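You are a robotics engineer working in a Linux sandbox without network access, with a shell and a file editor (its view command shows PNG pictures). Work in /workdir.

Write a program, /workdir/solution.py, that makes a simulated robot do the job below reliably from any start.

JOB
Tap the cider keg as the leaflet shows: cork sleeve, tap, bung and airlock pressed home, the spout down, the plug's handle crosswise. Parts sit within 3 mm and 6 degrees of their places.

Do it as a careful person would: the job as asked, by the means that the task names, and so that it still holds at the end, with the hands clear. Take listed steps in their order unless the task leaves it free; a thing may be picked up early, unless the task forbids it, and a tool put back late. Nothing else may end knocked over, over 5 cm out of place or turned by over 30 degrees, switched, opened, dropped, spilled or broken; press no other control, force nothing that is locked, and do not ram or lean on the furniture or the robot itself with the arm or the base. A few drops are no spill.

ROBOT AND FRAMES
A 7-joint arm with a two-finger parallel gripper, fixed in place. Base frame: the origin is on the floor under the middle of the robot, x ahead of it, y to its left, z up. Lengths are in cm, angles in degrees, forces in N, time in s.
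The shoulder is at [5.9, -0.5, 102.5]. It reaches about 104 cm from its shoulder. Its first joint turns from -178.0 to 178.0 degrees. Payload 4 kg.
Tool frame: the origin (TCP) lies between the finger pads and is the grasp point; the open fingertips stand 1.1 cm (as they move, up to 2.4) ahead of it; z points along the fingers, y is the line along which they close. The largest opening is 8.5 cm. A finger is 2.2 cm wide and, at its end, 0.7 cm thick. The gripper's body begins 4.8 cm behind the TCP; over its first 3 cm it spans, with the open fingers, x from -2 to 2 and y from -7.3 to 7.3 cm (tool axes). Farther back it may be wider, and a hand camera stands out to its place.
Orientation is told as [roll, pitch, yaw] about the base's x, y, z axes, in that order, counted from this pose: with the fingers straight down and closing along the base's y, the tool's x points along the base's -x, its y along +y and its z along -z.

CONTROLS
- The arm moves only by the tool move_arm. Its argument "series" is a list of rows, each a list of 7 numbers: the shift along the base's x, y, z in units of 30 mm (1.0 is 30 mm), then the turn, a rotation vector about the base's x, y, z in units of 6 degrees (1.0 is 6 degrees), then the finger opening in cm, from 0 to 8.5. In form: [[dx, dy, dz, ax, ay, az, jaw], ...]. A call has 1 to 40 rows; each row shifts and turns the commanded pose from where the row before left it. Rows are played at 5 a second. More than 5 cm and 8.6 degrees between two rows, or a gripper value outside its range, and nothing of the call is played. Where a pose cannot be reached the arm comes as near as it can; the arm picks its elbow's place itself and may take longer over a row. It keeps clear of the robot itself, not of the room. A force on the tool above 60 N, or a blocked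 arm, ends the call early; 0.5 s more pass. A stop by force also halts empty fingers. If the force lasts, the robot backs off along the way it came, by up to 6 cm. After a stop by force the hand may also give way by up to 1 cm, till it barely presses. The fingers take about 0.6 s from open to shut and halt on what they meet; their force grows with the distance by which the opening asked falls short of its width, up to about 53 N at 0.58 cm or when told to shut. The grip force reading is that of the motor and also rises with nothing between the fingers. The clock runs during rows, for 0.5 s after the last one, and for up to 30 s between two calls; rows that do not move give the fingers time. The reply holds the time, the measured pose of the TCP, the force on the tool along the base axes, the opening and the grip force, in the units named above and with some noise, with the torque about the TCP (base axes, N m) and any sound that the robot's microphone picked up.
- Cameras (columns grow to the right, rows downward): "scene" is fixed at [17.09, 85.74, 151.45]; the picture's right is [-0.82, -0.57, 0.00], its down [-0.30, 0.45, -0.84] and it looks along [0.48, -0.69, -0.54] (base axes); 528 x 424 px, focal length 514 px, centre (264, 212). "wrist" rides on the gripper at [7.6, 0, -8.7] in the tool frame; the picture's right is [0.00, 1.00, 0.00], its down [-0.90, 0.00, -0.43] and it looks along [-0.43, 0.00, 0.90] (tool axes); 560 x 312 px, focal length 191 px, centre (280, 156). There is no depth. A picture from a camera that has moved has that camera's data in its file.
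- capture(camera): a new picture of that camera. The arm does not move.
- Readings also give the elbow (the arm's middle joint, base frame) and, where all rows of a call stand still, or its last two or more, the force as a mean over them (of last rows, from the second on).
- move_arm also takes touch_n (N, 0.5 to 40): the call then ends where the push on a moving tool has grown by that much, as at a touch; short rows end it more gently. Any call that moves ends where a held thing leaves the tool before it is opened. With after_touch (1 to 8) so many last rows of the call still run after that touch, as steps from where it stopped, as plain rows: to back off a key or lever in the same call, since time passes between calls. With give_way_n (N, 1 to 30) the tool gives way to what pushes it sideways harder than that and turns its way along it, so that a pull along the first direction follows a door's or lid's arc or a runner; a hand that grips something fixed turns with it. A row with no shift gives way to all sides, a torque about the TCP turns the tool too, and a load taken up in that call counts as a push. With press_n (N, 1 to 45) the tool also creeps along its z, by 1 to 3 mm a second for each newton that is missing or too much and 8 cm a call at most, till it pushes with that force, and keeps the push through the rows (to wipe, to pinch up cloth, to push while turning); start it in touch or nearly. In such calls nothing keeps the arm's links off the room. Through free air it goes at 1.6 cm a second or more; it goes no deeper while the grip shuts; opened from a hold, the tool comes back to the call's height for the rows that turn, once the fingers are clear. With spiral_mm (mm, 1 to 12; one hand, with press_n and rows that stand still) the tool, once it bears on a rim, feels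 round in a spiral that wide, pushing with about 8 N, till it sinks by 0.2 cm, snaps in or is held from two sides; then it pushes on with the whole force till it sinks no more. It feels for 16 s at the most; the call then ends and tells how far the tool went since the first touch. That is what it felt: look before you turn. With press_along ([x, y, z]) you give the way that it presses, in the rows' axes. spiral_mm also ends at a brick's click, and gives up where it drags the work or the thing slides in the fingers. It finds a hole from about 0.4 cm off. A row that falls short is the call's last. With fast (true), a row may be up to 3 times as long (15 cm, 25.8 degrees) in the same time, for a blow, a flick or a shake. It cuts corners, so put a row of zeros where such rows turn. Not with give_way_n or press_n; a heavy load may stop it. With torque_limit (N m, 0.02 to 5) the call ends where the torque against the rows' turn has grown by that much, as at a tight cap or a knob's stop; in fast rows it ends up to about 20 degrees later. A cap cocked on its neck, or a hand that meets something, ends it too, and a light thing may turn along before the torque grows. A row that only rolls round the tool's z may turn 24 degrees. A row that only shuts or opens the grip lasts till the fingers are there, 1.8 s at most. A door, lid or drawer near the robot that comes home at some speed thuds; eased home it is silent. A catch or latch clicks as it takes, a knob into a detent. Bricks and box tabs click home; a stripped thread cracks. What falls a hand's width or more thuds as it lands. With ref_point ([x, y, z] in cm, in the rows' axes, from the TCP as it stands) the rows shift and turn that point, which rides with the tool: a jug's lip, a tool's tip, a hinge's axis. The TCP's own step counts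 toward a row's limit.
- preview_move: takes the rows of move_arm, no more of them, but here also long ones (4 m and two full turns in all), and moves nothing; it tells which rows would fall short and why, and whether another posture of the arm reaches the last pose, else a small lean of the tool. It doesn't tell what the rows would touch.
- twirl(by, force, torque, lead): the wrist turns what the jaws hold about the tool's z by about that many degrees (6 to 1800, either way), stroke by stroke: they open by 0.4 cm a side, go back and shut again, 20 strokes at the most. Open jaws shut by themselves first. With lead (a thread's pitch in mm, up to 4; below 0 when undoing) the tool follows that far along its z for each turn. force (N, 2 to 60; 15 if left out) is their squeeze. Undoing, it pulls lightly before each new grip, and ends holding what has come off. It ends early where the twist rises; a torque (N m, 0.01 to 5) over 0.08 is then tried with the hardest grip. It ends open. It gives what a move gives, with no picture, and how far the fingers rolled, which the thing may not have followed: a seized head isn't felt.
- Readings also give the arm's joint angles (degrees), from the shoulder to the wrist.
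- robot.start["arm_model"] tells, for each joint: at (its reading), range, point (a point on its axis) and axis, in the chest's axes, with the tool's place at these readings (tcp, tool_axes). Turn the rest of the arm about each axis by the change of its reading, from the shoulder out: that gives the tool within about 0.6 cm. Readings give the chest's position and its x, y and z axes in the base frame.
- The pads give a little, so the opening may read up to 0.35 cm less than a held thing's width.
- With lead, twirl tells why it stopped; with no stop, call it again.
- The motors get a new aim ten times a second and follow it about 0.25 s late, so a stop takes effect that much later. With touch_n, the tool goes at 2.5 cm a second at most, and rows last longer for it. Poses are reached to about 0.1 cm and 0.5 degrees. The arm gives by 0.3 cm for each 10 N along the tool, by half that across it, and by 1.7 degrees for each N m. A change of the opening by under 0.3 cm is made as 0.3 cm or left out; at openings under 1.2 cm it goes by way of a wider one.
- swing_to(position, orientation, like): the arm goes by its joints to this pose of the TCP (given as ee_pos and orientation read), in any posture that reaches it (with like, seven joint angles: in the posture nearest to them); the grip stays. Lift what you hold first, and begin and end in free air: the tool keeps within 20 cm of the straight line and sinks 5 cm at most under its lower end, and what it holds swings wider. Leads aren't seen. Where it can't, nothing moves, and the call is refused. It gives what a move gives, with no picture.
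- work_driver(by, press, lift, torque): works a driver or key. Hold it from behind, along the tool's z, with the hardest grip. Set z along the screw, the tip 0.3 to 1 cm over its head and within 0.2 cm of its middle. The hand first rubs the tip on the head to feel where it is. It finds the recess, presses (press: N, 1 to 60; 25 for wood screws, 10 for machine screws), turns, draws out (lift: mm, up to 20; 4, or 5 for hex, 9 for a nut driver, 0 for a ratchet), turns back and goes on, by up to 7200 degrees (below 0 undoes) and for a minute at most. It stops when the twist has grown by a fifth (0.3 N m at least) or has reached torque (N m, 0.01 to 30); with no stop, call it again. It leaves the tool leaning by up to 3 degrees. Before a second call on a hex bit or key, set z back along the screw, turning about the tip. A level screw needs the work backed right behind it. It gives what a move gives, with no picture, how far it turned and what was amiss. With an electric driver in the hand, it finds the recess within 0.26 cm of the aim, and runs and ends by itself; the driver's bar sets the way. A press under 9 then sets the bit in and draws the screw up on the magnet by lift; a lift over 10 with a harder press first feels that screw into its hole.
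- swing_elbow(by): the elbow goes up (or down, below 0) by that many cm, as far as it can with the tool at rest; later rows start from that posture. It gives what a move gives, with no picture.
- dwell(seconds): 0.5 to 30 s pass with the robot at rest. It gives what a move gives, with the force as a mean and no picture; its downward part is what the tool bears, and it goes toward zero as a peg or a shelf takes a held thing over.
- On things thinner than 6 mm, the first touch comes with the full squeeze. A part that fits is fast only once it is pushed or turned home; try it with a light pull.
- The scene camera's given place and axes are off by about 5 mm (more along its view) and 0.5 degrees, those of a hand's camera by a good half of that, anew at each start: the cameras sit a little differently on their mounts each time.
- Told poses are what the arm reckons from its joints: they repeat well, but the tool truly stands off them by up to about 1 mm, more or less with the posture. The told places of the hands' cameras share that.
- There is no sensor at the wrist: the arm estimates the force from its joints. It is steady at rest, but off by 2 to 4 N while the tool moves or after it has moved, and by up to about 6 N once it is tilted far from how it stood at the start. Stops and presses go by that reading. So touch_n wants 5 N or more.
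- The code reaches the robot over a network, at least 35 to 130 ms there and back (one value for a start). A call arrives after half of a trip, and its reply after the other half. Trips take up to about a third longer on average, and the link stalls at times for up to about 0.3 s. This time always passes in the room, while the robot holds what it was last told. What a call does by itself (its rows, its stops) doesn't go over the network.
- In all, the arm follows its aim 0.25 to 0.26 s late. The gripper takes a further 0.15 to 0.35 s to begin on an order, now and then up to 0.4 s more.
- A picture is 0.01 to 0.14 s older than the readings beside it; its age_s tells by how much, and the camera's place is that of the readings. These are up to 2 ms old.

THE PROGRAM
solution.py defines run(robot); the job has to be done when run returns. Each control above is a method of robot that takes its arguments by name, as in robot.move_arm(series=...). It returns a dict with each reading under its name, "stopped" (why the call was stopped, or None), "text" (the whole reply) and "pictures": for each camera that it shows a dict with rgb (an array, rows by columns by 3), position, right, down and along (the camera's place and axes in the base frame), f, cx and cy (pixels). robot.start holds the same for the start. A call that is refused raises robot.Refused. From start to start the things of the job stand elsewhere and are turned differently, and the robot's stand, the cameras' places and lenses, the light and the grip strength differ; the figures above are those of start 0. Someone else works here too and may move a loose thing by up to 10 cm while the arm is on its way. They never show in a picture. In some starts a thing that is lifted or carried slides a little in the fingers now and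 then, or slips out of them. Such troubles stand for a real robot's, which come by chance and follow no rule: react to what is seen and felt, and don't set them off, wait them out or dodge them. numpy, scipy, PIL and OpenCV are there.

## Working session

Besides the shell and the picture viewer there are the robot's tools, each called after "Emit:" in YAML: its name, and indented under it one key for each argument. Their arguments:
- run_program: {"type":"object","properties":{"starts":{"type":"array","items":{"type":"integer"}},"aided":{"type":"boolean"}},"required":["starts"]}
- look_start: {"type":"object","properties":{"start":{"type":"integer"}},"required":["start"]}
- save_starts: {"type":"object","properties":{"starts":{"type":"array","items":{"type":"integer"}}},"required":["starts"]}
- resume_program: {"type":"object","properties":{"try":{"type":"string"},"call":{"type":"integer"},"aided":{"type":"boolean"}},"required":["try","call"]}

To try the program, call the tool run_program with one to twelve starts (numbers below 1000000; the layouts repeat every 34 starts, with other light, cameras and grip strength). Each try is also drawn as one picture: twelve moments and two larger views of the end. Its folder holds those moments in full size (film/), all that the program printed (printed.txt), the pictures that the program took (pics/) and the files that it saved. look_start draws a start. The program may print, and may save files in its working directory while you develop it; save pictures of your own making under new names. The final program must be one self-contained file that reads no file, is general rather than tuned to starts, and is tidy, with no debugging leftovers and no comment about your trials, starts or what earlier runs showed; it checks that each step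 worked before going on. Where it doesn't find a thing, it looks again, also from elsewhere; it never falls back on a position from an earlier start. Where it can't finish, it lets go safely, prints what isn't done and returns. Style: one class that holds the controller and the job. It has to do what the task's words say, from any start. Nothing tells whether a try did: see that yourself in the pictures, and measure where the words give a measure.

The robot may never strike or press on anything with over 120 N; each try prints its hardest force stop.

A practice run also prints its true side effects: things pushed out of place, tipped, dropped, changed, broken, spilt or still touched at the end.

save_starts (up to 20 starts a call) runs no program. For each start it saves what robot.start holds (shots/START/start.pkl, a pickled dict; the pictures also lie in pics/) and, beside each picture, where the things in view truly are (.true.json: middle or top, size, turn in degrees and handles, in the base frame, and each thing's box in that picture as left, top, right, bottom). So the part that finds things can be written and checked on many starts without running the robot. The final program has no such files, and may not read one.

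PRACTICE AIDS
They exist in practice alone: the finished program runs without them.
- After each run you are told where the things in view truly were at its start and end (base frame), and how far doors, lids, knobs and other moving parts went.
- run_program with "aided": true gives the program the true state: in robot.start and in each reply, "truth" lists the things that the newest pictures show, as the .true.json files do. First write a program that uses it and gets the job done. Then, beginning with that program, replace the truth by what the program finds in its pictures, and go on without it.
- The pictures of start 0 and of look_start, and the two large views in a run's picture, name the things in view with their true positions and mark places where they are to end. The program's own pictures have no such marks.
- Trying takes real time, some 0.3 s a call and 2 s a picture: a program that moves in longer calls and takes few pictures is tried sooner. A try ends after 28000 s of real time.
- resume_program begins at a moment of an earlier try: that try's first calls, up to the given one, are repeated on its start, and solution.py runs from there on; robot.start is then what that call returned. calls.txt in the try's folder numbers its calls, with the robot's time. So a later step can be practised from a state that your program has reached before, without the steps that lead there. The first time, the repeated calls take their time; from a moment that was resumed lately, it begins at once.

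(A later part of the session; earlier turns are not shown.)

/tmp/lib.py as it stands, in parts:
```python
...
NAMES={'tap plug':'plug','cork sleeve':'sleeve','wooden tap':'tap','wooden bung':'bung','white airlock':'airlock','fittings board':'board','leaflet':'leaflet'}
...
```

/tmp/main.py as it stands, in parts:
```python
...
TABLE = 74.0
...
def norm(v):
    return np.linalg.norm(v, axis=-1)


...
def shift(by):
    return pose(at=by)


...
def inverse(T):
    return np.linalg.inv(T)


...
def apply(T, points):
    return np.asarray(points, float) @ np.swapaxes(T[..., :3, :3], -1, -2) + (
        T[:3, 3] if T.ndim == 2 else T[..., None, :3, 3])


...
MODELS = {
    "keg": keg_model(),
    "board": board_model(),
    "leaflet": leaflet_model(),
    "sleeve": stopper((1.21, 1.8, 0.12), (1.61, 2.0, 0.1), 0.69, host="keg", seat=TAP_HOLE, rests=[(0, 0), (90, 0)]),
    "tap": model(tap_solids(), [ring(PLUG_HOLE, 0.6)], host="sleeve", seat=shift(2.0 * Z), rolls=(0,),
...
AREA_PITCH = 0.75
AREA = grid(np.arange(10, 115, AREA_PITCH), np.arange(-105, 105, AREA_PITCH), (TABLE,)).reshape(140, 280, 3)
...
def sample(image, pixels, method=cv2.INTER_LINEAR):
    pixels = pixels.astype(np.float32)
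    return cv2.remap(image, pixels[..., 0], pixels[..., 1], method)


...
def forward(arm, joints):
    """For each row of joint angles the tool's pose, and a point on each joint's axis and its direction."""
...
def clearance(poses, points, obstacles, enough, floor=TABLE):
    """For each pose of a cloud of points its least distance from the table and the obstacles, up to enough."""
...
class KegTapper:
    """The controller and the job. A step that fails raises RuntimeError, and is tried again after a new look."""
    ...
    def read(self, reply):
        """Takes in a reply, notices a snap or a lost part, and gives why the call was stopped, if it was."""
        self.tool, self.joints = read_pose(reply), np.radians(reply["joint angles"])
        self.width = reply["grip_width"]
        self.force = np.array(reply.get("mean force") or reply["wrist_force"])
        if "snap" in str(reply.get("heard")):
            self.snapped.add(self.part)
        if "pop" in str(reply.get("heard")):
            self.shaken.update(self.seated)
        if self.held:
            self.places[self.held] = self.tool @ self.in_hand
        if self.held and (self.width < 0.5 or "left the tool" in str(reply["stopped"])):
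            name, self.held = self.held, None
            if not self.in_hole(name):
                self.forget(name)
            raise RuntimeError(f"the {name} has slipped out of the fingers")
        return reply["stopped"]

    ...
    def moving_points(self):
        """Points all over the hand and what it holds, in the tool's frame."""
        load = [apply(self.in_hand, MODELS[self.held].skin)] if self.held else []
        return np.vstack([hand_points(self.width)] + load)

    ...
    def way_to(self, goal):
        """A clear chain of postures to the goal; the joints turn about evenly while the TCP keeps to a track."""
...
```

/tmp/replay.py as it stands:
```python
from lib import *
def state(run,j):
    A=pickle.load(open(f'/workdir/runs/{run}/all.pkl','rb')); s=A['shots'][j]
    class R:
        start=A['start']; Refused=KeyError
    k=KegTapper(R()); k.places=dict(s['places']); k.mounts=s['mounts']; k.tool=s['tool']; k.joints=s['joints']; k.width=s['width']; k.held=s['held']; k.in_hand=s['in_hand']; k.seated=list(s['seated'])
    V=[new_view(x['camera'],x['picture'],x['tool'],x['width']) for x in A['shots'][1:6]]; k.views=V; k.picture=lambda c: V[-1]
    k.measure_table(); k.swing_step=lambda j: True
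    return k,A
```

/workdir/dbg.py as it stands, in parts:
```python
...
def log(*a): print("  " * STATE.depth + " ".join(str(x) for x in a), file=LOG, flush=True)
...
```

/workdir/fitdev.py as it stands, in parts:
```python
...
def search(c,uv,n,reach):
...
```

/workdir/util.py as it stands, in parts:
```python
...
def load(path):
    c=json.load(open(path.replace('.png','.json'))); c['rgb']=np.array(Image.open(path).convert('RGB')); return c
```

```bash
cd /tmp; export OMP_NUM_THREADS=1; cat > t_fall.py <<'EOF'
from lib import *
import re
for f in sorted(glob.glob('/workdir/runs/0[23]*/all.pkl')):
    if int(f.split('/')[-2][:3])<26: continue
    A=pickle.load(open(f,'rb')); S=A['shots']; L=[l.strip() for l in open(f.replace('all.pkl','log.txt'))]
    for i,l in enumerate(L):
        if l.startswith('#') and 'left the tool' in l:
            c=int(l.split()[0][1:]); p=np.array([float(x) for x in re.search(r'\[(.*?)\]',l).group(1).split()])
            m=re.search(r'the (\w+) has slipped',L[i+1])
            if not m: continue
            n=m.group(1); T=None
            for s in S:
                if s.get('call',0)>c:
                    for t in s['truth'] or []:
                        if NAMES[t['name']]==n: T=t
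                if T: break
            s=[s for s in S if s.get('call',0)<=c][-1]; K=s['places']['keg']
            q=np.array(T['centre']) if T else np.full(3,np.nan)
            print(f.split('/')[-2][1:].replace('_start','_'),n,'h %.0f'%(p[2]-74),'at',p.round(0),'keg',apply(inverse(K),p)[:2].round(0),'->',apply(inverse(K),q).round(0),'d %.0f'%norm((q-p)[:2]),'thud'*l.count('thud'))
EOF
python t_fall.py
```

```text
26_1 plug h 30 at [ 45.  -7. 104.] keg [ -5. -20.] -> [-13. -14.   1.] d 10 thud
26_1 plug h 8 at [ 46. -23.  82.] keg [ -4. -36.] -> [-10. -37.   1.] d 7 
26_1 plug h 30 at [ 48. -27. 104.] keg [ -1. -40.] -> [ 17. -26.   1.] d 23 thud
26_42 sleeve h 9 at [33. 37. 83.] keg [-16.  29.] -> [-13.  28.   2.] d 3 
27_50 plug h 25 at [50. -8. 99.] keg [ -4. -35.] -> [ -4. -12.   1.] d 23 thud
27_53 sleeve h 17 at [23. 26. 91.] keg [-26.  13.] -> [-26.  14. -73.] d 1 thudthud
27_62 bung h 30 at [ 30. -38. 104.] keg [ -1. -29.] -> [-39. -38. -68.] d 39 thud
27_63 sleeve h 10 at [46. 22. 84.] keg [-7. 30.] -> [-4. 30.  2.] d 3 
27_63 bung h 10 at [40. 27. 84.] keg [-6. 38.] -> [-2. 37.  2.] d 5 
33_51 sleeve h 8 at [35. 43. 82.] keg [-19.  30.] -> [-16.  30.   2.] d 3 
33_53 plug h 11 at [29. 41. 85.] keg [-21.  28.] -> [-21.  28.   3.] d 0 
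33_57 sleeve h 6 at [31. 35. 80.] keg [-18.  27.] -> [-15.  27.   2.] d 2 
34_50 plug h 19 at [56.  6. 93.] keg [  2. -22.] -> [-18. -38.   1.] d 25 thud
34_75 plug h 7 at [ 49. -24.  81.] keg [ -0. -37.] -> [  1. -41.   1.] d 4 
34_75 plug h 7 at [ 46. -28.  81.] keg [ -4. -41.] -> [ -9. -47.   1.] d 8 
34_75 plug h 8 at [ 38. -33.  82.] keg [-11. -46.] -> [ -8. -35.   1.] d 12 
34_75 plug h 7 at [ 40. -24.  81.] keg [ -9. -37.] -> [ -9. -37.   1.] d 1 
34_75 plug h 10 at [ 56. -25.  84.] keg [  6. -38.] -> [  6. -32.   1.] d 6 
34_78 plug h 18 at [54.  5. 92.] keg [-12.  13.] -> [-8. 13.  1.] d 5 thud
34_78 plug h 14 at [53.  1. 88.] keg [-16.  10.] -> [-11.  11.   1.] d 5 thud
34_78 plug h 6 at [39. 44. 80.] keg [ 4. 51.] -> [-2. 49.  1.] d 7 
34_78 plug h 17 at [55. -4. 91.] keg [-18.   5.] -> [-10.   5.   1.] d 8 thud
34_80 sleeve h 11 at [31. 29. 85.] keg [-18.   6.] -> [-9. -3.  2.] d 13 
34_80 plug h 14 at [33. 32. 88.] keg [-16.   9.] -> [-9. 11.  1.] d 7 thud
34_80 plug h 11 at [51.  1. 85.] keg [  1. -22.] -> [ -2. -18.   1.] d 5 
34_80 bung h 22 at [51. 35. 96.] keg [ 1. 12.] -> [-0.  5.  2.] d 7 thud
35_48 sleeve h 10 at [51. 20. 84.] keg [-15.  15.] -> [-15.   9.   2.] d 6 
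35_50 plug h 17 at [39. 18. 91.] keg [-16. -10.] -> [-54. -14. -59.] d 39 thudthud
35_80 sleeve h 11 at [33. 24. 85.] keg [-16.   1.] -> [-11.  -5.   2.] d 8 
35_80 sleeve h 6 at [49.  2. 80.] keg [  0. -21.] -> [  2. -18.   2.] d 4 
35_94 airlock h 11 at [54. 41. 85.] keg [ 0. 23.] -> [ 0. 31.  4.] d 8 
35_94 airlock h 13 at [51. 43. 87.] keg [-4. 25.] -> [ 9. 24.  2.] d 13 
```

```bash
cd /tmp; export OMP_NUM_THREADS=1; cat > t_track.py <<'EOF'
from replay import *
import re
def loss(k,tools):
    p=apply(tools@k.in_hand,[MODELS[k.held].middle])[:,0]; r=sample(k.table,(p[:,1::-1]-AREA[0,0,1::-1])/AREA_PITCH); h=np.maximum(p[:,2]-TABLE,2)+2
    d=np.sqrt(-4/np.pi*np.log((np.arange(20)+.5)/20))[:,None]*(0.55*h+0.012*h*h)
    P=(np.arccos(np.clip(r/d,-1,1))/np.pi).mean(0); return (P[1:]*norm(np.diff(p,axis=0))).sum(), norm(np.diff(p,axis=0)).sum(), p
tot={}
for run in sys.argv[1].split(','):
    A=pickle.load(open(f'/workdir/runs/{run}/all.pkl','rb')); S=A['shots']; done=set()
    for j,s in enumerate(S[:-1]):
        n=s['held']
        if n and n not in done and S[j+1]['held']==n and norm(S[j+1]['places'][n][:3,3]-(s['places'][MODELS[n].host]@MODELS[n].seat)[:3,3])<6:
            done.add(n); k,_=state(run,j); t=time.process_time(); way=k.way_to(S[j+1]['joints']); t=time.process_time()-t
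            if way is None: print(run,n,'none'); continue
            w=np.vstack([k.joints,way]); J=np.vstack([np.linspace(a,b,8,endpoint=False) for a,b in zip(w,w[1:])]+[w[-1]])
            l,L,p=loss(k,forward(k.arm,J)[0]); tot.setdefault(n,[]).append((l,L,len(way),t))
            if '-v' in sys.argv: print(run[-2:],n,'loss %.2f len %.0f'%(l,L),'h',(p[::8,2]-TABLE).round().astype(int))
for n,v in tot.items(): print(n,np.mean(v,0).round(2))
EOF
python t_track.py 035_start47,035_start49,035_start72,035_start78,035_start88,035_start89,035_start93,035_start50,034_start77,034_start74 -v
```

```text
Traceback (most recent call last):
  File "/tmp/t_track.py", line 16, in <module>
    l,L,p=loss(k,forward(k.arm,J)[0]); tot.setdefault(n,[]).append((l,L,len(way),t))
          ~~~~^^^^^^^^^^^^^^^^^^^^^^^
  File "/tmp/t_track.py", line 6, in loss
    P=(np.arccos(np.clip(r/d,-1,1))/np.pi).mean(0); return (P[1:]*norm(np.diff(p,axis=0))).sum(), norm(np.diff(p,axis=0)).sum(), p
                         ~^~
ValueError: operands could not be broadcast together with shapes (49,1) (20,49) 
```

```bash
cd /workdir/runs; grep -n "fit airlock" -A175 035_start46/log.txt | cut -c1-170 | grep -v "search_part\|picture scene" | sed -n 12,150p
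```

```text
303-        #301 [37.15 58.54 83.16] w3.21 f [-0.4  1.3 -0.4]   
304-        #302 picture wrist no 33
305-        in hand airlock shift [ 0.03 -0.09  0.02] turn [ 0. -0.  0.] None err [-0.09  0.04  0.14]
306-      < pick True cpu 1.9
307-    > enter airlock @302 t627
308-      > bring @302 t627
309-        refusal: it found no way there; nothing moved
310-        REFUSED swing [-39.91  34.02 -67.98 113.14 -56.23  20.99 -26.35]
311-      RAISE the airlock cannot be put in as it is held
312-    RAISE the airlock cannot be put in as it is held
313-  > start_afresh @308 t647
314-    > back_off @308 t647
315-      > ease @308 t647
316-      #309 [ 47.73  34.33 105.6 ] w3.21 f [1.4 3.  0. ]   
317-    > lay_down @309 t658
319-      > bring @310 t658
320-        refusal: it found no way there; nothing moved
321-        REFUSED swing [ -32.91   11.36  -51.05  129.83 -120.74   16.29   69.77]
322-        refusal: it found no way there; nothing moved
323-        refusal: it found no way there; nothing moved
324-        REFUSED swing [-66.12  44.75 -81.23 134.53 -62.78 -16.42  41.85]
325-      > bring @318 t670
326-        refusal: it found no way there; nothing moved
327-        REFUSED swing [ -66.79   43.8   -55.15  136.14 -106.61   27.82  117.83]
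328-      > bring @320 t684
329-      < bring <[ 0. -0.  0.] z[-0. -0.  1.] y[ 0.26  0.97 -0.  ]> cpu 3.8
330-      #327 picture wrist no 35
331-      in hand airlock shift [0.05 0.14 0.03] turn [0. 0. 0.] None err [-0.03 -0.08  0.1 ]
332-      #328 [ 53.68 -18.32  79.42] w3.21 f [ 0.3 -1.3 -0.6]   
333-      #329 [ 53.71 -18.2   77.6 ] w3.21 f [ 0.3 -0.6  1.5] stopped in row 9: the force on the tool changed by  
334-      > ease @329 t705
335-      > let_go @329 t705
336-        #330 [ 53.71 -18.2   77.6 ] w4.76 f [ 0.39 -0.78  1.37]   
337-        #331 [ 53.74 -16.68  83.42] w4.76 f [ 0.6 -1.3 -0.5]   
338-    > survey @331 t710
339-      #332 [ 53.74 -16.68  83.42] w8.53 f [ 0.53 -1.34 -0.45]   
341-      #341 picture wrist no 37
342-      #346 picture wrist no 38
343-      #352 picture wrist no 39
344-      #361 picture wrist no 40
346-      > search_fixture board @362 t769
347-      < search_fixture (<[38.98 47.83 74.  ] z[0. 0. 1.] y[-0.01  1.    0.  ]>, 0.78) cpu 1.2
348-      > search_fixture board @362 t769
349-      < search_fixture (<[38.99 47.83 74.  ] z[0. 0. 1.] y[-0.01  1.    0.  ]>, 0.78) cpu 1.3
352-  > put_in airlock @362 t769
353-    > fetch airlock @362 t769
354-      > find airlock @362 t769
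355-        #369 picture wrist no 42
359-        #372 picture wrist no 44
363-      plan airlock w3.3 o4.7 c0.4 z [-0.03 -0.45 -0.89] rests 0 [] cpu 10
364-      > pick airlock @373 t788
365-        #377 picture wrist no 46
366-        #378 [ 53.69 -14.02  82.53] w4.72 f [ 1.22 -1.48  1.18]   
367-        #379 [ 53.57 -16.01  78.9 ] w4.72 f [-0.1 -1.4  1.6]   
368-        #380 [ 53.53 -16.91  77.08] w4.72 f [-0.5 -1.1  0.7]   
369-        #381 [ 53.55 -16.89  77.08] w3.36 f [-0.45 -1.4   0.57]   
370-        #382 [ 53.55 -16.89  77.08] w3.36 f [-0.55 -1.58  0.59]   
371-        #383 [ 53.67 -14.09  82.4 ] w3.36 f [ 1.  -1.4 -0.3]   
372-        #384 picture wrist no 47
373-        in hand airlock shift [ 0.06  0.01 -0.01] turn [-0. -0.  0.] None err [-0.07 -0.15 -0.32]
374-      < pick True cpu 1.7
375-    > enter airlock @384 t818
376-      > bring @384 t818
377-      < bring <[-0.  0. -0.] z[-0.  0.  1.] y[-0.97 -0.26  0.  ]> cpu 0.2
378-      #393 [ 49.87  21.55 106.21] w3.36 rel [0.01 0.03 3.42] F [-1.81 -2.49 -0.7 ]   
379-      #394 picture wrist no 48
380-      in hand airlock shift [-0.07  0.07 -0.04] turn [0. 0. 0.] None err [-0.22  0.22 -0.06]
381-      #395 [ 49.87  21.52 105.28] w3.36 rel [-0.06 -0.01  2.57] F [-1.41 -2.6  -1.8 ]   
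382-      #396 [ 49.99  20.81 104.49] w3.36 rel [ 0.17 -0.71  1.78] F [-1.08 -2.58 -7.75]   
383-      > ease @396 t852
384-        #397 [ 49.86  20.72 104.46] w3.36 rel [-0.01 -0.8   1.75] F [-5.2  -1.48 -6.9 ]   
385-      #398 [ 49.66  20.79 105.67] w3.36 rel [-0.26 -0.74  2.96] F [-0.61 -2.1   0.6 ]   
386-      #399 [ 49.99  20.69 105.98] w3.36 rel [ 0.13 -0.83  3.27] F [-1.3 -1.2 -0.2]   
387-      #400 [ 49.81  21.53 106.21] w3.36 rel [-0.11 -0.    3.5 ] F [-1.4 -1.3  0.9]   
388-      #401 picture wrist no 49
389-      in hand airlock shift [ 0.09  0.01 -0.28] turn [ 0. -0.  0.] None err [-0.21  0.32 -0.  ]
390-      #402 [ 50.36  21.86 105.15] w3.36 rel [0.5  0.05 2.5 ] F [-1.5  -1.49 -0.9 ]   
391-      #403 [ 50.9   22.02 102.43] w3.36 rel [ 1.08  0.22 -0.22] F [-1.15 -2.14 -7.14] stopped in row 3: it sank and bears again, or is h  
392-      #404 [ 50.92  22.03 102.43] w3.36 rel [ 0.01  0.01 -0.22] F [-0.91 -2.6  -0.4 ]   
393-    > push @404 t878
394-      #405 [ 50.92  22.12 102.41] w3.36 rel [ 0.03  0.09 -0.25] F [-0.4  0.5 -8. ]   
395-      #406 [ 50.93  22.19 102.37] w3.36 rel [ 0.02  0.18 -0.28] F [ -2.5   -1.19 -10.8 ]   
396-      #407 [ 50.86  22.44 102.28] w3.36 rel [-0.06  0.43 -0.37] F [ -0.11  -1.6  -14.7 ]   
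397-      #408 [ 50.82  22.6  102.18] w3.36 rel [-0.07  0.6  -0.47] F [ -1.01  -3.3  -17.1 ]   
398-      #409 [ 50.69  22.99 101.96] w3.36 rel [-0.2   1.   -0.69] F [ -0.32  -5.6  -18.  ]   
399-    > push @409 t882
400-      #410 [ 50.57  23.46 101.59] w3.36 rel [-0.31  1.48 -1.06] F [ -0.63  -8.1  -16.4 ]   
401-      #411 [ 50.46  23.78 101.28] w3.36 rel [-0.42  1.79 -1.37] F [ -0.01  -4.   -17.  ]   
402-    > ease @411 t884
403-      #412 [ 50.5   23.83 101.26] w3.36 rel [-0.44  1.8  -1.38] F [-0.  -1.2 -4.1]   
404-    > let_go @412 t885
405-      #413 [ 50.5   23.83 101.26] w4.72 f [1.34 0.34 0.12]  thud 
406-      #414 [ 51.79  18.74 104.09] w4.72 f [ 1.1  2.9 -1. ]   
407-  > drive_home airlock @414 t890
408-    #415 [ 51.78  18.75 104.1 ] w8.53 f [ 0.99  2.86 -0.87]   
409-    #419 picture wrist no 50
410-    #423 picture wrist no 51
411-    sits airlock False off [-0.44  1.8  -1.38] ang [  0.06  -0.12 105.02] sup 0.35 err [-14.81 -25.2   22.36]
412-  < drive_home False cpu 2.8
413-  > put_in airlock @423 t908
414-    > fetch airlock @423 t908
415-      plan airlock w3.3 o4.7 c0.0 z [-0.    0.26 -0.97] rests 0 [] cpu 12
416-      > pick airlock @423 t908
417-        #425 picture wrist no 52
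418-      < pick False cpu 0.1
419-      > find airlock @425 t924
420-        #429 picture wrist no 53
421-        #433 picture wrist no 54
422-        sits airlock GONE sup 0.38
423-        #440 picture wrist no 55
427-        #447 picture wrist no 57
431-      plan airlock w3.3 o4.7 c0.4 z [ 0.24  0.06 -0.97] rests 0 [] cpu 9
432-      > pick airlock @448 t966
433-        #452 picture wrist no 59
434-        #453 [62.53 46.96 83.12] w4.72 f [-1.4  -0.03  1.13]   
435-        #454 [63.41 47.44 79.33] w4.72 f [-1.4 -0.4  1.8]   
436-        #455 [63.95 47.38 77.6 ] w4.72 f [-2.5  0.7  3. ]   
437-        #456 [63.94 47.46 77.39] w4.72 f [-1.8  0.1  4.5]   
438-        #457 [63.93 47.32 77.11] w3.40 f [-0.64  1.05  2.8 ]   
439-        #458 [63.93 47.34 77.12] w3.40 f [0.11 1.16 1.45]   
440-        #459 [62.44 47.07 83.24] w3.40 f [-0.1  0.4  0.1]   
441-        #460 picture wrist no 60
442-        in hand airlock shift [-0.14  0.01 -0.14] turn [0. 0. 0.] None err [ 0.03 -0.07 -0.19]
443-      < pick True cpu 1.4
444-    > enter airlock @460 t995
445-      > bring @460 t995
446-        refusal: it found no way there; nothing moved
447-        refusal: it found no way there; nothing moved
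448-      < bring <[ 0.  0. -0.] z[-0.  0.  1.] y[ 0.71  0.71 -0.  ]> cpu 0.2
449-      #470 [ 48.25  24.17 105.45] w3.40 rel [-0.   -0.02  3.47] F [-2.6   0.31  0.9 ]   
450-      #471 picture wrist no 61
451-      in hand airlock shift [0.05 0.01 0.05] turn [ 0. -0. -0.] None err [ 0.06 -0.16  0.06]
452-      #472 [ 48.31  24.26 104.45] w3.40 rel [0.09 0.03 2.52] F [-1.8   0.31 -0.4 ]   
453-      #473 [ 48.37  23.94 101.91] w3.40 rel [ 0.18 -0.34  0.01] F [-2.29  0.05 -6.94] stopped in row 3: it sank and bears again, or is h snap 
454-    > ease @473 t1018
455-    > let_go @473 t1018
456-      #474 [ 48.36  23.94 101.9 ] w4.68 f [ 2.29  0.29 -0.04]   
457-      #475 [ 44.11  28.13 101.81] w4.68 f [ 4.2  0.  -0.5]   
458-  > drive_home airlock @475 t1022
```

```bash
cd /tmp; export OMP_NUM_THREADS=1; sed -i 's|/AREA_PITCH); h=|/AREA_PITCH).ravel(); h=|' t_track.py; python t_track.py 035_start47,035_start49,035_start72,035_start78,035_start88,035_start89,035_start93,035_start50,034_start77,034_start74 -v | tail -40
cat > t_ent.py <<'EOF'
import glob,re,numpy as np
R={}
for f in sorted(glob.glob('/workdir/runs/03[3-9]*/log.txt')+glob.glob('/workdir/runs/04*/log.txt')):
    L=[l.strip() for l in open(f)]
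    for i,l in enumerate(L):
        if l.startswith('> enter'):
            n=l.split()[2]; seq=[]; last=None
            for m in L[i+1:]:
                if m.startswith(('> let_go','RAISE','> drive')): break
                r=re.search(r'rel \[(.*?)\]',m)
                if r:
                    v=np.array([float(x) for x in r.group(1).split()]); last=v
                    if 'sank' in m or 'gave up' in m or 'drag' in m or 'slid' in m or 'felt' in m: seq.append('%.2f/%.1f%s'%(np.hypot(*v[:2]),v[2],'s'*('snap' in m)))
            if last is not None: R.setdefault(n,[]).append(' '.join(seq)+'>%.2f'%np.hypot(*last[:2]))
for n,v in R.items(): print(n,' | '.join(v))
EOF
python t_ent.py
```

```text
72 plug loss 2.50 len 16 h [ 8  9 10 14 15 15]
72 bung loss 1.58 len 35 h [ 8  8 10 14 18 21 26 25]
72 airlock loss 2.36 len 45 h [ 7  7  8 11 15 21 25 29 29]
78 sleeve loss 0.59 len 35 h [ 8  8 11  8  6 10 10]
78 tap loss 1.03 len 27 h [10  9  7  5  5 10]
78 plug loss 4.37 len 48 h [ 9  8 11 12 13 15 17 18 15]
78 bung loss 1.20 len 30 h [ 7  9 10 15 17 20 22 25 26 25]
78 airlock loss 1.63 len 32 h [ 7 10 13 18 22 25 29 29]
88 sleeve loss 0.34 len 38 h [ 8  8 10  9  6  6 10]
88 tap loss 1.74 len 24 h [10 10  8  6  8  9]
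88 plug loss 2.25 len 33 h [ 8  8  9 12 13 16 15]
88 bung loss 1.10 len 47 h [ 7  8  9 11 14 17 22 26 25]
88 airlock loss 3.07 len 47 h [ 7  9 13 17 24 29 29]
89 sleeve loss 0.83 len 33 h [ 8  8 11  9  9 10 10]
89 tap loss 1.66 len 24 h [10 10  9  8  8 10]
89 plug loss 2.38 len 31 h [ 9 10 10 12 13 14 15 15]
89 bung loss 1.68 len 31 h [ 8  9 15 19 23 26 25]
89 airlock loss 2.05 len 51 h [ 7  9 10 13 17 20 26 31 29]
93 sleeve loss 0.61 len 39 h [ 8  8 11  8  8  8 10 10]
93 tap loss 1.79 len 30 h [10  7  7  9  9 10]
93 plug loss 2.90 len 14 h [ 8 10 12 14 16 15]
93 bung loss 3.35 len 47 h [ 7  8 14 19 24 26 25]
93 airlock loss 2.37 len 49 h [ 7 10 13 17 20 25 29 29]
50 sleeve loss 0.13 len 35 h [ 8  9 11 11  6  8 10]
50 tap loss 0.14 len 24 h [10 10  7  7  7  9]
77 sleeve loss 0.37 len 35 h [ 8  9 11  7  5  9 10]
77 tap loss 1.02 len 25 h [10  8  7  5  8 10]
77 plug loss 4.63 len 45 h [ 8 11 20 22 24 19 16]
77 bung loss 1.88 len 46 h [ 8  8 11 15 19 22 26 25]
77 airlock loss 3.47 len 44 h [ 7  8 10 14 23 28 31 29]
74 sleeve loss 1.00 len 36 h [ 8  9 11  9  8  7 10]
74 tap loss 0.79 len 28 h [10  9  6  5  5  9]
74 plug loss 3.67 len 38 h [ 8  9 10 10 13 17 15]
74 bung loss 0.99 len 44 h [ 8  8  9 11 14 19 22 26 25]
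74 airlock loss 1.46 len 32 h [ 7  8 11 15 20 24 29 29]
sleeve [ 0.75 35.46  6.2   0.34]
tap [ 1.43 26.52  5.1   0.26]
plug [ 3.4  35.66  6.33  0.68]
bung [ 1.61 38.48  6.89  0.16]
airlock [ 2.3  42.45  7.22  0.22]
sleeve >0.09 | 0.18/-0.1>0.13 | 0.07/0.0s>0.07 | 0.17/0.0>0.13 | 0.14/0.3>0.13 | >0.06 | >0.05 | 0.05/0.3>0.16 | >0.10 | 0.08/0.1s>0.08 | >0.26 | 0.47/-0.2s>0.47 | 0.10/0.0s>0.10 | 0.03/0.1s>0.03 | >0.15 | 0.08/0.1s>0.08 | 0.07/-0.1s>0.07 | 0.02/0.1>0.07 | 0.10/-0.1s>0.10 | >0.22 | 0.04/0.1s>0.04 | 0.12/0.0s>0.12 | 0.05/0.0s>0.05 | >0.22 | 0.20/0.0s>0.20 | 0.08/0.2>0.61 | 0.07/-0.1s>0.07 | 0.12/0.2>0.11 | >0.01 | >0.11 | >0.10
tap 0.06/0.1s>0.06 | 0.21/1.0>0.11 | 0.08/0.1s>0.08 | 0.10/0.1s>0.10 | 0.05/0.1s>0.05 | 0.07/0.1s>0.07 | 0.06/0.1s>0.06 | 0.14/0.1s>0.14 | 0.03/0.1s>0.03 | 0.02/0.1s>0.02 | 0.11/0.1s>0.11 | 0.09/0.0s>0.09 | 0.02/0.1s>0.02 | 0.02/0.1s>0.02 | 0.10/0.1s>0.10 | 0.09/0.1s>0.09 | 0.02/0.1s>0.02 | 0.06/0.1s>0.06 | 0.05/0.1s>0.05 | 0.05/0.1s>0.05 | 0.02/0.1s>0.02 | 0.09/0.1s>0.09 | 0.04/0.1s>0.04 | 0.05/-0.0s>0.05 | 0.05/0.2s>0.05 | 0.02/0.1s>0.02 | 0.09/0.1s>0.09 | 0.14/0.9>0.01 | 0.02/-0.1s>0.02 | 0.12/0.1s>0.12
plug 0.06/0.9>0.04 | 0.15/1.5>0.07 | 0.41/0.5>0.01 | 0.33/1.9>0.03 | 0.07/0.2>0.06 | 0.07/-0.0>0.05 | 0.26/1.6>0.07 | 0.17/1.4>0.06 | 0.41/2.2>0.11 | 0.11/0.1>0.04 | 0.10/0.1>0.05 | 0.07/0.1>0.06 | 0.55/2.3>0.13 | >0.07 | 0.12/0.0>0.09 | 0.25/2.1>0.03 | 0.04/0.1>0.04 | 0.05/0.2>0.08 | 0.36/1.7>0.05 | 0.18/0.5>0.04 | 0.07/-0.0>0.03 | 0.05/0.1>0.01 | 0.26/2.0>0.07 | 0.06/1.6>0.06 | 0.05/1.8>0.05 | 0.38/2.2>0.05 | 0.14/0.0>0.02 | >0.02
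bung 0.03/0.6>0.03 | 0.37/-0.0>0.29 | 0.23/-0.0>0.20 | 0.74/0.2>0.97 | 0.58/0.8>0.50 | >0.24 | >0.06 | 0.45/0.5>0.07 | 0.08/-0.0s>0.08 | 0.40/0.6>0.04 | 0.19/1.0>0.03 | 0.20/1.1>0.02 | >0.44 | >0.05 | 0.08/-0.1s>0.08 | >0.25 | >0.37 | 0.04/1.1>0.10 | 0.62/0.8>0.42 | >0.18 | >0.03 | 0.17/0.5>0.01 | >0.08 | >0.08 | 0.27/-0.2>0.09 | 0.04/-0.2>0.21 | >0.03 | 0.05/0.9>0.03 | >0.08 | 0.15/-0.5s>0.15 | 0.07/-0.1s>0.07
airlock >0.04 | 0.15/0.4>0.08 | 0.12/0.5>0.05 | 0.11/0.1>0.07 | 0.23/0.1>0.07 | 0.16/0.9>0.19 | 0.18/0.1>0.15 | 0.10/0.1>0.06 | >0.16 | >0.32 | >0.15 | 0.08/0.1>0.05 | >0.03 | 0.15/0.2>0.06 | >0.09 | 1.10/-0.2>1.85 | 0.38/0.0s>0.38 | >0.06 | >0.18 | >0.03 | >0.25 | >0.17 | 0.06/0.1>0.04 | >0.07 | >0.08 | 0.19/0.2>0.04 | 0.06/0.1>0.04
```

```bash
cd /tmp; export OMP_NUM_THREADS=1; cat t_ref.py; cd /workdir/runs; grep -c refusal 03[345]*/log.txt | grep -v ":0"; grep -h "REFUSED" 0[23]*/log.txt | awk '{$1=$1};1' | head -50; grep -n "60\b.*N\|force on the tool" 035_start49/log.txt | grep -v changed | head; grep -n "swing_to" ../start0/* -r | head -3
```

```text
from lib import *
import re
for f in sorted(glob.glob('/workdir/runs/'+sys.argv[1]+'/all.pkl')):
    A=pickle.load(open(f,'rb')); S=A['shots']; L=[l.strip() for l in open(f.replace('all.pkl','log.txt'))]; seen=[]
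    k=KegTapper(Record(start=A['start']))
    for i,l in enumerate(L):
        m=re.match(r'#(\d+) picture \w+ no (\d+)',l)
        if m: s=S[int(m.group(2))]
        if l.startswith('REFUSED'):
            j=np.radians([float(x) for x in l[15:-1].split()])
            if any(np.abs(j-x)[:4].max()<3*DEG for x in seen): continue
            seen.append(j); k.places=dict(s['places']); k.held=s['held']; k.in_hand=s['in_hand']; k.width=s['width']
            T,piv,ax=forward(k.arm,j[None]); T=T[0]; piv=piv[0]; ob=k.obstacles(without=k.held)
            g=clearance(T[None],k.moving_points(),ob,9)[0]
            fa=np.linspace(piv[3],piv[5],20); r=clearance(np.eye(4)[None],fa,ob[2:],20)[0]; r0=clearance(np.eye(4)[None],fa,ob[:2],30,floor=0)[0]
            cam=apply(T,CAMERA[:3,3]); c=norm(np.linspace(piv[3],piv[5],40)-cam).min()
            print(f.split('/')[-2][-2:],k.held,np.degrees(j).round(0),'tcp',T[:3,3].round(0),'z',T[:3,2].round(1),'wrist',piv[5].round(0),'elb',piv[3].round(0),'hand %.1f fore %.1f stand %.0f cam %.0f'%(g,r,r0,c))
033_start50/log.txt:4
033_start53/log.txt:2
033_start57/log.txt:3
033_start62/log.txt:2
034_start50/log.txt:2
034_start69/log.txt:6
034_start75/log.txt:1
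034_start77/log.txt:1
034_start78/log.txt:14
034_start79/log.txt:7
035_start46/log.txt:7
035_start48/log.txt:1
REFUSED swing [-16.38 -15.01 -23.57 143. -80.37 25.45 -99.7 ]
REFUSED swing [ 26.88 46.06 -1.03 15.61 -2.01 115. 23.67]
REFUSED swing [ 13.31 45.23 -15.46 37.01 -11.25 115. 8.52]
REFUSED swing [-37.11 -14.05 -20.86 143. -74.27 38.9 -84.16]
REFUSED swing [-17.16 51.18 -18.87 108.56 93.87 -93.2 -23.66]
REFUSED swing [-34.66 70.22 -47.81 106.86 110.27 -66.64 -23.51]
REFUSED swing [141.56 -48.52 143.61 90. 105.27 -92.17 -52.54]
REFUSED swing [-16.31 53.33 -18.47 98.32 94.14 -92.67 -30.57]
REFUSED swing [-32.54 71.31 -47.64 96.69 113.47 -68.27 -30.89]
REFUSED swing [-26.2 58.04 -35.34 98.05 -78.01 80.29 147.9 ]
REFUSED swing [-11.4 55.9 -12.29 85.54 -75.73 96.73 130.39]
REFUSED swing [ 5.76 18.82 -2.36 121.53 71.77 -22.19 -72.95]
REFUSED swing [ 20.45 21.77 10.77 120.48 74.6 -18.31 -86.97]
REFUSED swing [-14.63 55.71 -18.55 97.55 93.37 -91.57 -29.13]
REFUSED swing [-32.43 70.1 -48.44 97.75 112.23 -67.48 -31.21]
REFUSED swing [-15.42 58.67 -17.56 98.35 -84.77 92.5 154.35]
REFUSED swing [-33.14 70.08 -48.14 97.92 -67.21 68.05 148.64]
REFUSED swing [-65.14 56.08 -53.54 144. -87.44 62.85 -41.29]
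REFUSED swing [ -48.36 -13.56 -16.7 144. -85.95 56.99 -122.42]
REFUSED swing [ -9.97 -23.81 -11.5 144. -60.4 22.44 -97.08]
REFUSED swing [ -31.26 -8.56 -39.91 142.36 -107.31 24.24 -39.19]
REFUSED swing [ -27.68 -9. -50.87 142.5 -159.18 8.7 -2.76]
REFUSED swing [-33.97 -14.15 -6.33 144. -72.79 13.24 -94.89]
REFUSED swing [ 20.04 29.75 21.18 121.34 80.48 -9.01 -51.13]
REFUSED swing [ 75.41 41.99 35.72 136.79 -113.99 -20.71 -61.29]
REFUSED swing [ 91.16 50.78 44.43 135.94 -110.52 -20.56 -50.68]
REFUSED swing [-82.26 55.31 -34.19 112.29 109.05 -30.24 38.1 ]
REFUSED swing [-41.13 4. -38.21 136.54 0.7 24.76 133.18]
REFUSED swing [-19.99 0.52 -12.45 138.95 -18.26 18.79 140.97]
REFUSED swing [-60.34 4.17 -51.3 131.39 -13.59 35.27 141.38]
REFUSED swing [ -24.79 -13.58 -51.8 144. -105.67 -18.86 7.36]
REFUSED swing [ 105.19 8.01 47.38 126.1 -152.42 -54.36 -108.42]
REFUSED swing [ -26.84 -25.85 -15.82 144. -62.87 45.12 -104.12]
REFUSED swing [-69.41 64.71 -53.26 141.16 -80.81 55.07 -59.95]
REFUSED swing [-64.81 68.73 -31.15 106.43 102.85 -62.96 -13.08]
REFUSED swing [-79.04 83.32 -57.02 105.95 125.19 -38.16 -26.75]
REFUSED swing [-79.09 83.39 -57.01 106.06 -54.81 38.09 153.37]
REFUSED swing [-64.85 68.76 -31.14 106.57 -77.18 62.94 167.07]
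REFUSED swing [-43.81 62.39 0.06 107.51 -91.08 89.86 -10.1 ]
REFUSED swing [-64.93 68.79 -31.13 106.68 -77.26 62.9 -12.76]
REFUSED swing [-79.18 83.44 -56.99 106.17 -54.94 38.02 -26.42]
REFUSED swing [-79.14 83.36 -57. 106.06 125.06 -38.09 153.45]
REFUSED swing [-64.9 68.77 -31.14 106.55 102.76 -62.93 167.09]
REFUSED swing [-43.81 62.34 0.06 107.55 -91.07 89.86 -10.11]
REFUSED swing [-64.93 68.74 -31.15 106.72 -77.26 62.9 -12.78]
REFUSED swing [-79.19 83.4 -57.02 106.21 -54.95 38.01 -26.44]
REFUSED swing [-79.14 83.32 -57.02 106.11 125.05 -38.07 153.43]
REFUSED swing [-64.9 68.72 -31.16 106.59 102.76 -62.92 167.07]
REFUSED swing [ -48.62 -14.01 -16.93 144. -85.72 57.13 -122.74]
REFUSED swing [-27.03 38.32 -0.48 115.08 -79.36 94.96 -26.17]
236:        #241 [ 64.58 -26.62  99.97] w0.00 f [-0.3  2.   0.6] stopped in row 2: the force on the tool passed its snap 
```

```bash
cd /tmp; export OMP_NUM_THREADS=1; cat > t_track2.py <<'EOF'
import sys
from replay import *
W,Q,QE,EXTRA,H=[float(x) for x in sys.argv[2].split(',')]
def risk(self, tools):
    points = apply(tools @ self.in_hand, [MODELS[self.held].middle])[..., 0, :]
    room = sample(self.table, (points[..., 1::-1] - AREA[0, 0, 1::-1]) / AREA_PITCH).reshape(points.shape[:-1])
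    drop = np.maximum(points[..., 2] - TABLE, 0)
    return H * drop + 0.5 * np.exp(-np.clip(room / (1.5 + 0.8 * drop), -1, 9) * 1.6)
def track(self, line, obstacles, margin):
    offsets = self.random.normal(0, (8, 8, 12), (300, 3)) * np.linspace(0, 1, 300)[:, None] ** 0.7
    stops = shift(offsets) @ line[:, None]
    gaps = clearance(stops.reshape(-1, 4, 4), self.moving_points()[::3], obstacles, margin).reshape(len(line), -1)
    rates = 1 + W * self.risk(stops) if self.held else np.ones(gaps.shape)
    totals, tracks, before = np.zeros(1), line[None, :1], rates[0,:1]
    for poses, rate, gap in [*zip(stops, rates, gaps), (line[-1:], rates[-1, :1], margin)]:
        lengths = norm(poses[:, None, :3, 3] - tracks[:, -1, :3, 3])
        costs = totals + lengths * (rate[:, None]+before)/2 + (Q if min(lengths.shape) > 1 else QE) * lengths ** 2
        tracks = np.hstack([tracks[costs.argmin(1)], poses[:, None]]); before=rate
        totals = costs.min(1) + 30 * (margin - gap) + 300 * (gap < 0.5)
    return tracks[0, 1:-1]
KegTapper.risk=risk; KegTapper.track=track
exec(open('t_track.py').read().split('\n',1)[1])
EOF
R=035_start47,035_start49,035_start72,035_start78,035_start88,035_start89,035_start93,035_start50,034_start77,034_start74
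(for p in 20,.15,.5,0,.005 40,.15,.5,0,.003 ; do echo $p; python t_track2.py $R $p; done > a.txt) & (for p in 40,.08,.25,0,.003 80,.15,.3,0,.002; do echo $p; python t_track2.py $R $p; done > b.txt); wait; cat a.txt b.txt
```

```text
20,.15,.5,0,.005
sleeve [ 0.98 35.83  6.1   0.72]
tap [ 1.29 26.63  5.2   0.28]
plug [ 3.08 34.88  6.44  0.72]
bung [ 1.47 38.25  7.11  0.28]
airlock [ 2.19 41.06  7.33  0.34]
40,.15,.5,0,.003
sleeve [ 1.17 37.09  6.1   0.94]
tap [ 1.55 28.29  5.2   0.57]
plug [ 3.11 34.83  6.33  0.97]
bung [ 1.4  38.94  7.11  0.33]
airlock [ 2.07 42.36  7.44  0.41]
40,.08,.25,0,.003
034_start74 sleeve none
sleeve [ 1.36 38.14  6.    1.06]
tap [ 1.48 28.32  5.2   0.56]
plug [ 3.   35.34  6.44  1.01]
bung [ 1.28 40.09  7.11  0.33]
airlock [ 2.02 42.41  7.44  0.42]
80,.15,.3,0,.002
035_start49 sleeve none
035_start72 sleeve none
035_start72 tap none
035_start78 sleeve none
035_start78 plug none
035_start93 sleeve none
034_start77 plug none
sleeve [ 0.51 37.53  6.    1.01]
tap [ 1.28 27.23  5.11  0.45]
plug [ 2.66 31.3   6.29  1.08]
bung [ 1.24 40.86  7.22  0.42]
airlock [ 1.9  44.73  7.44  0.65]
```

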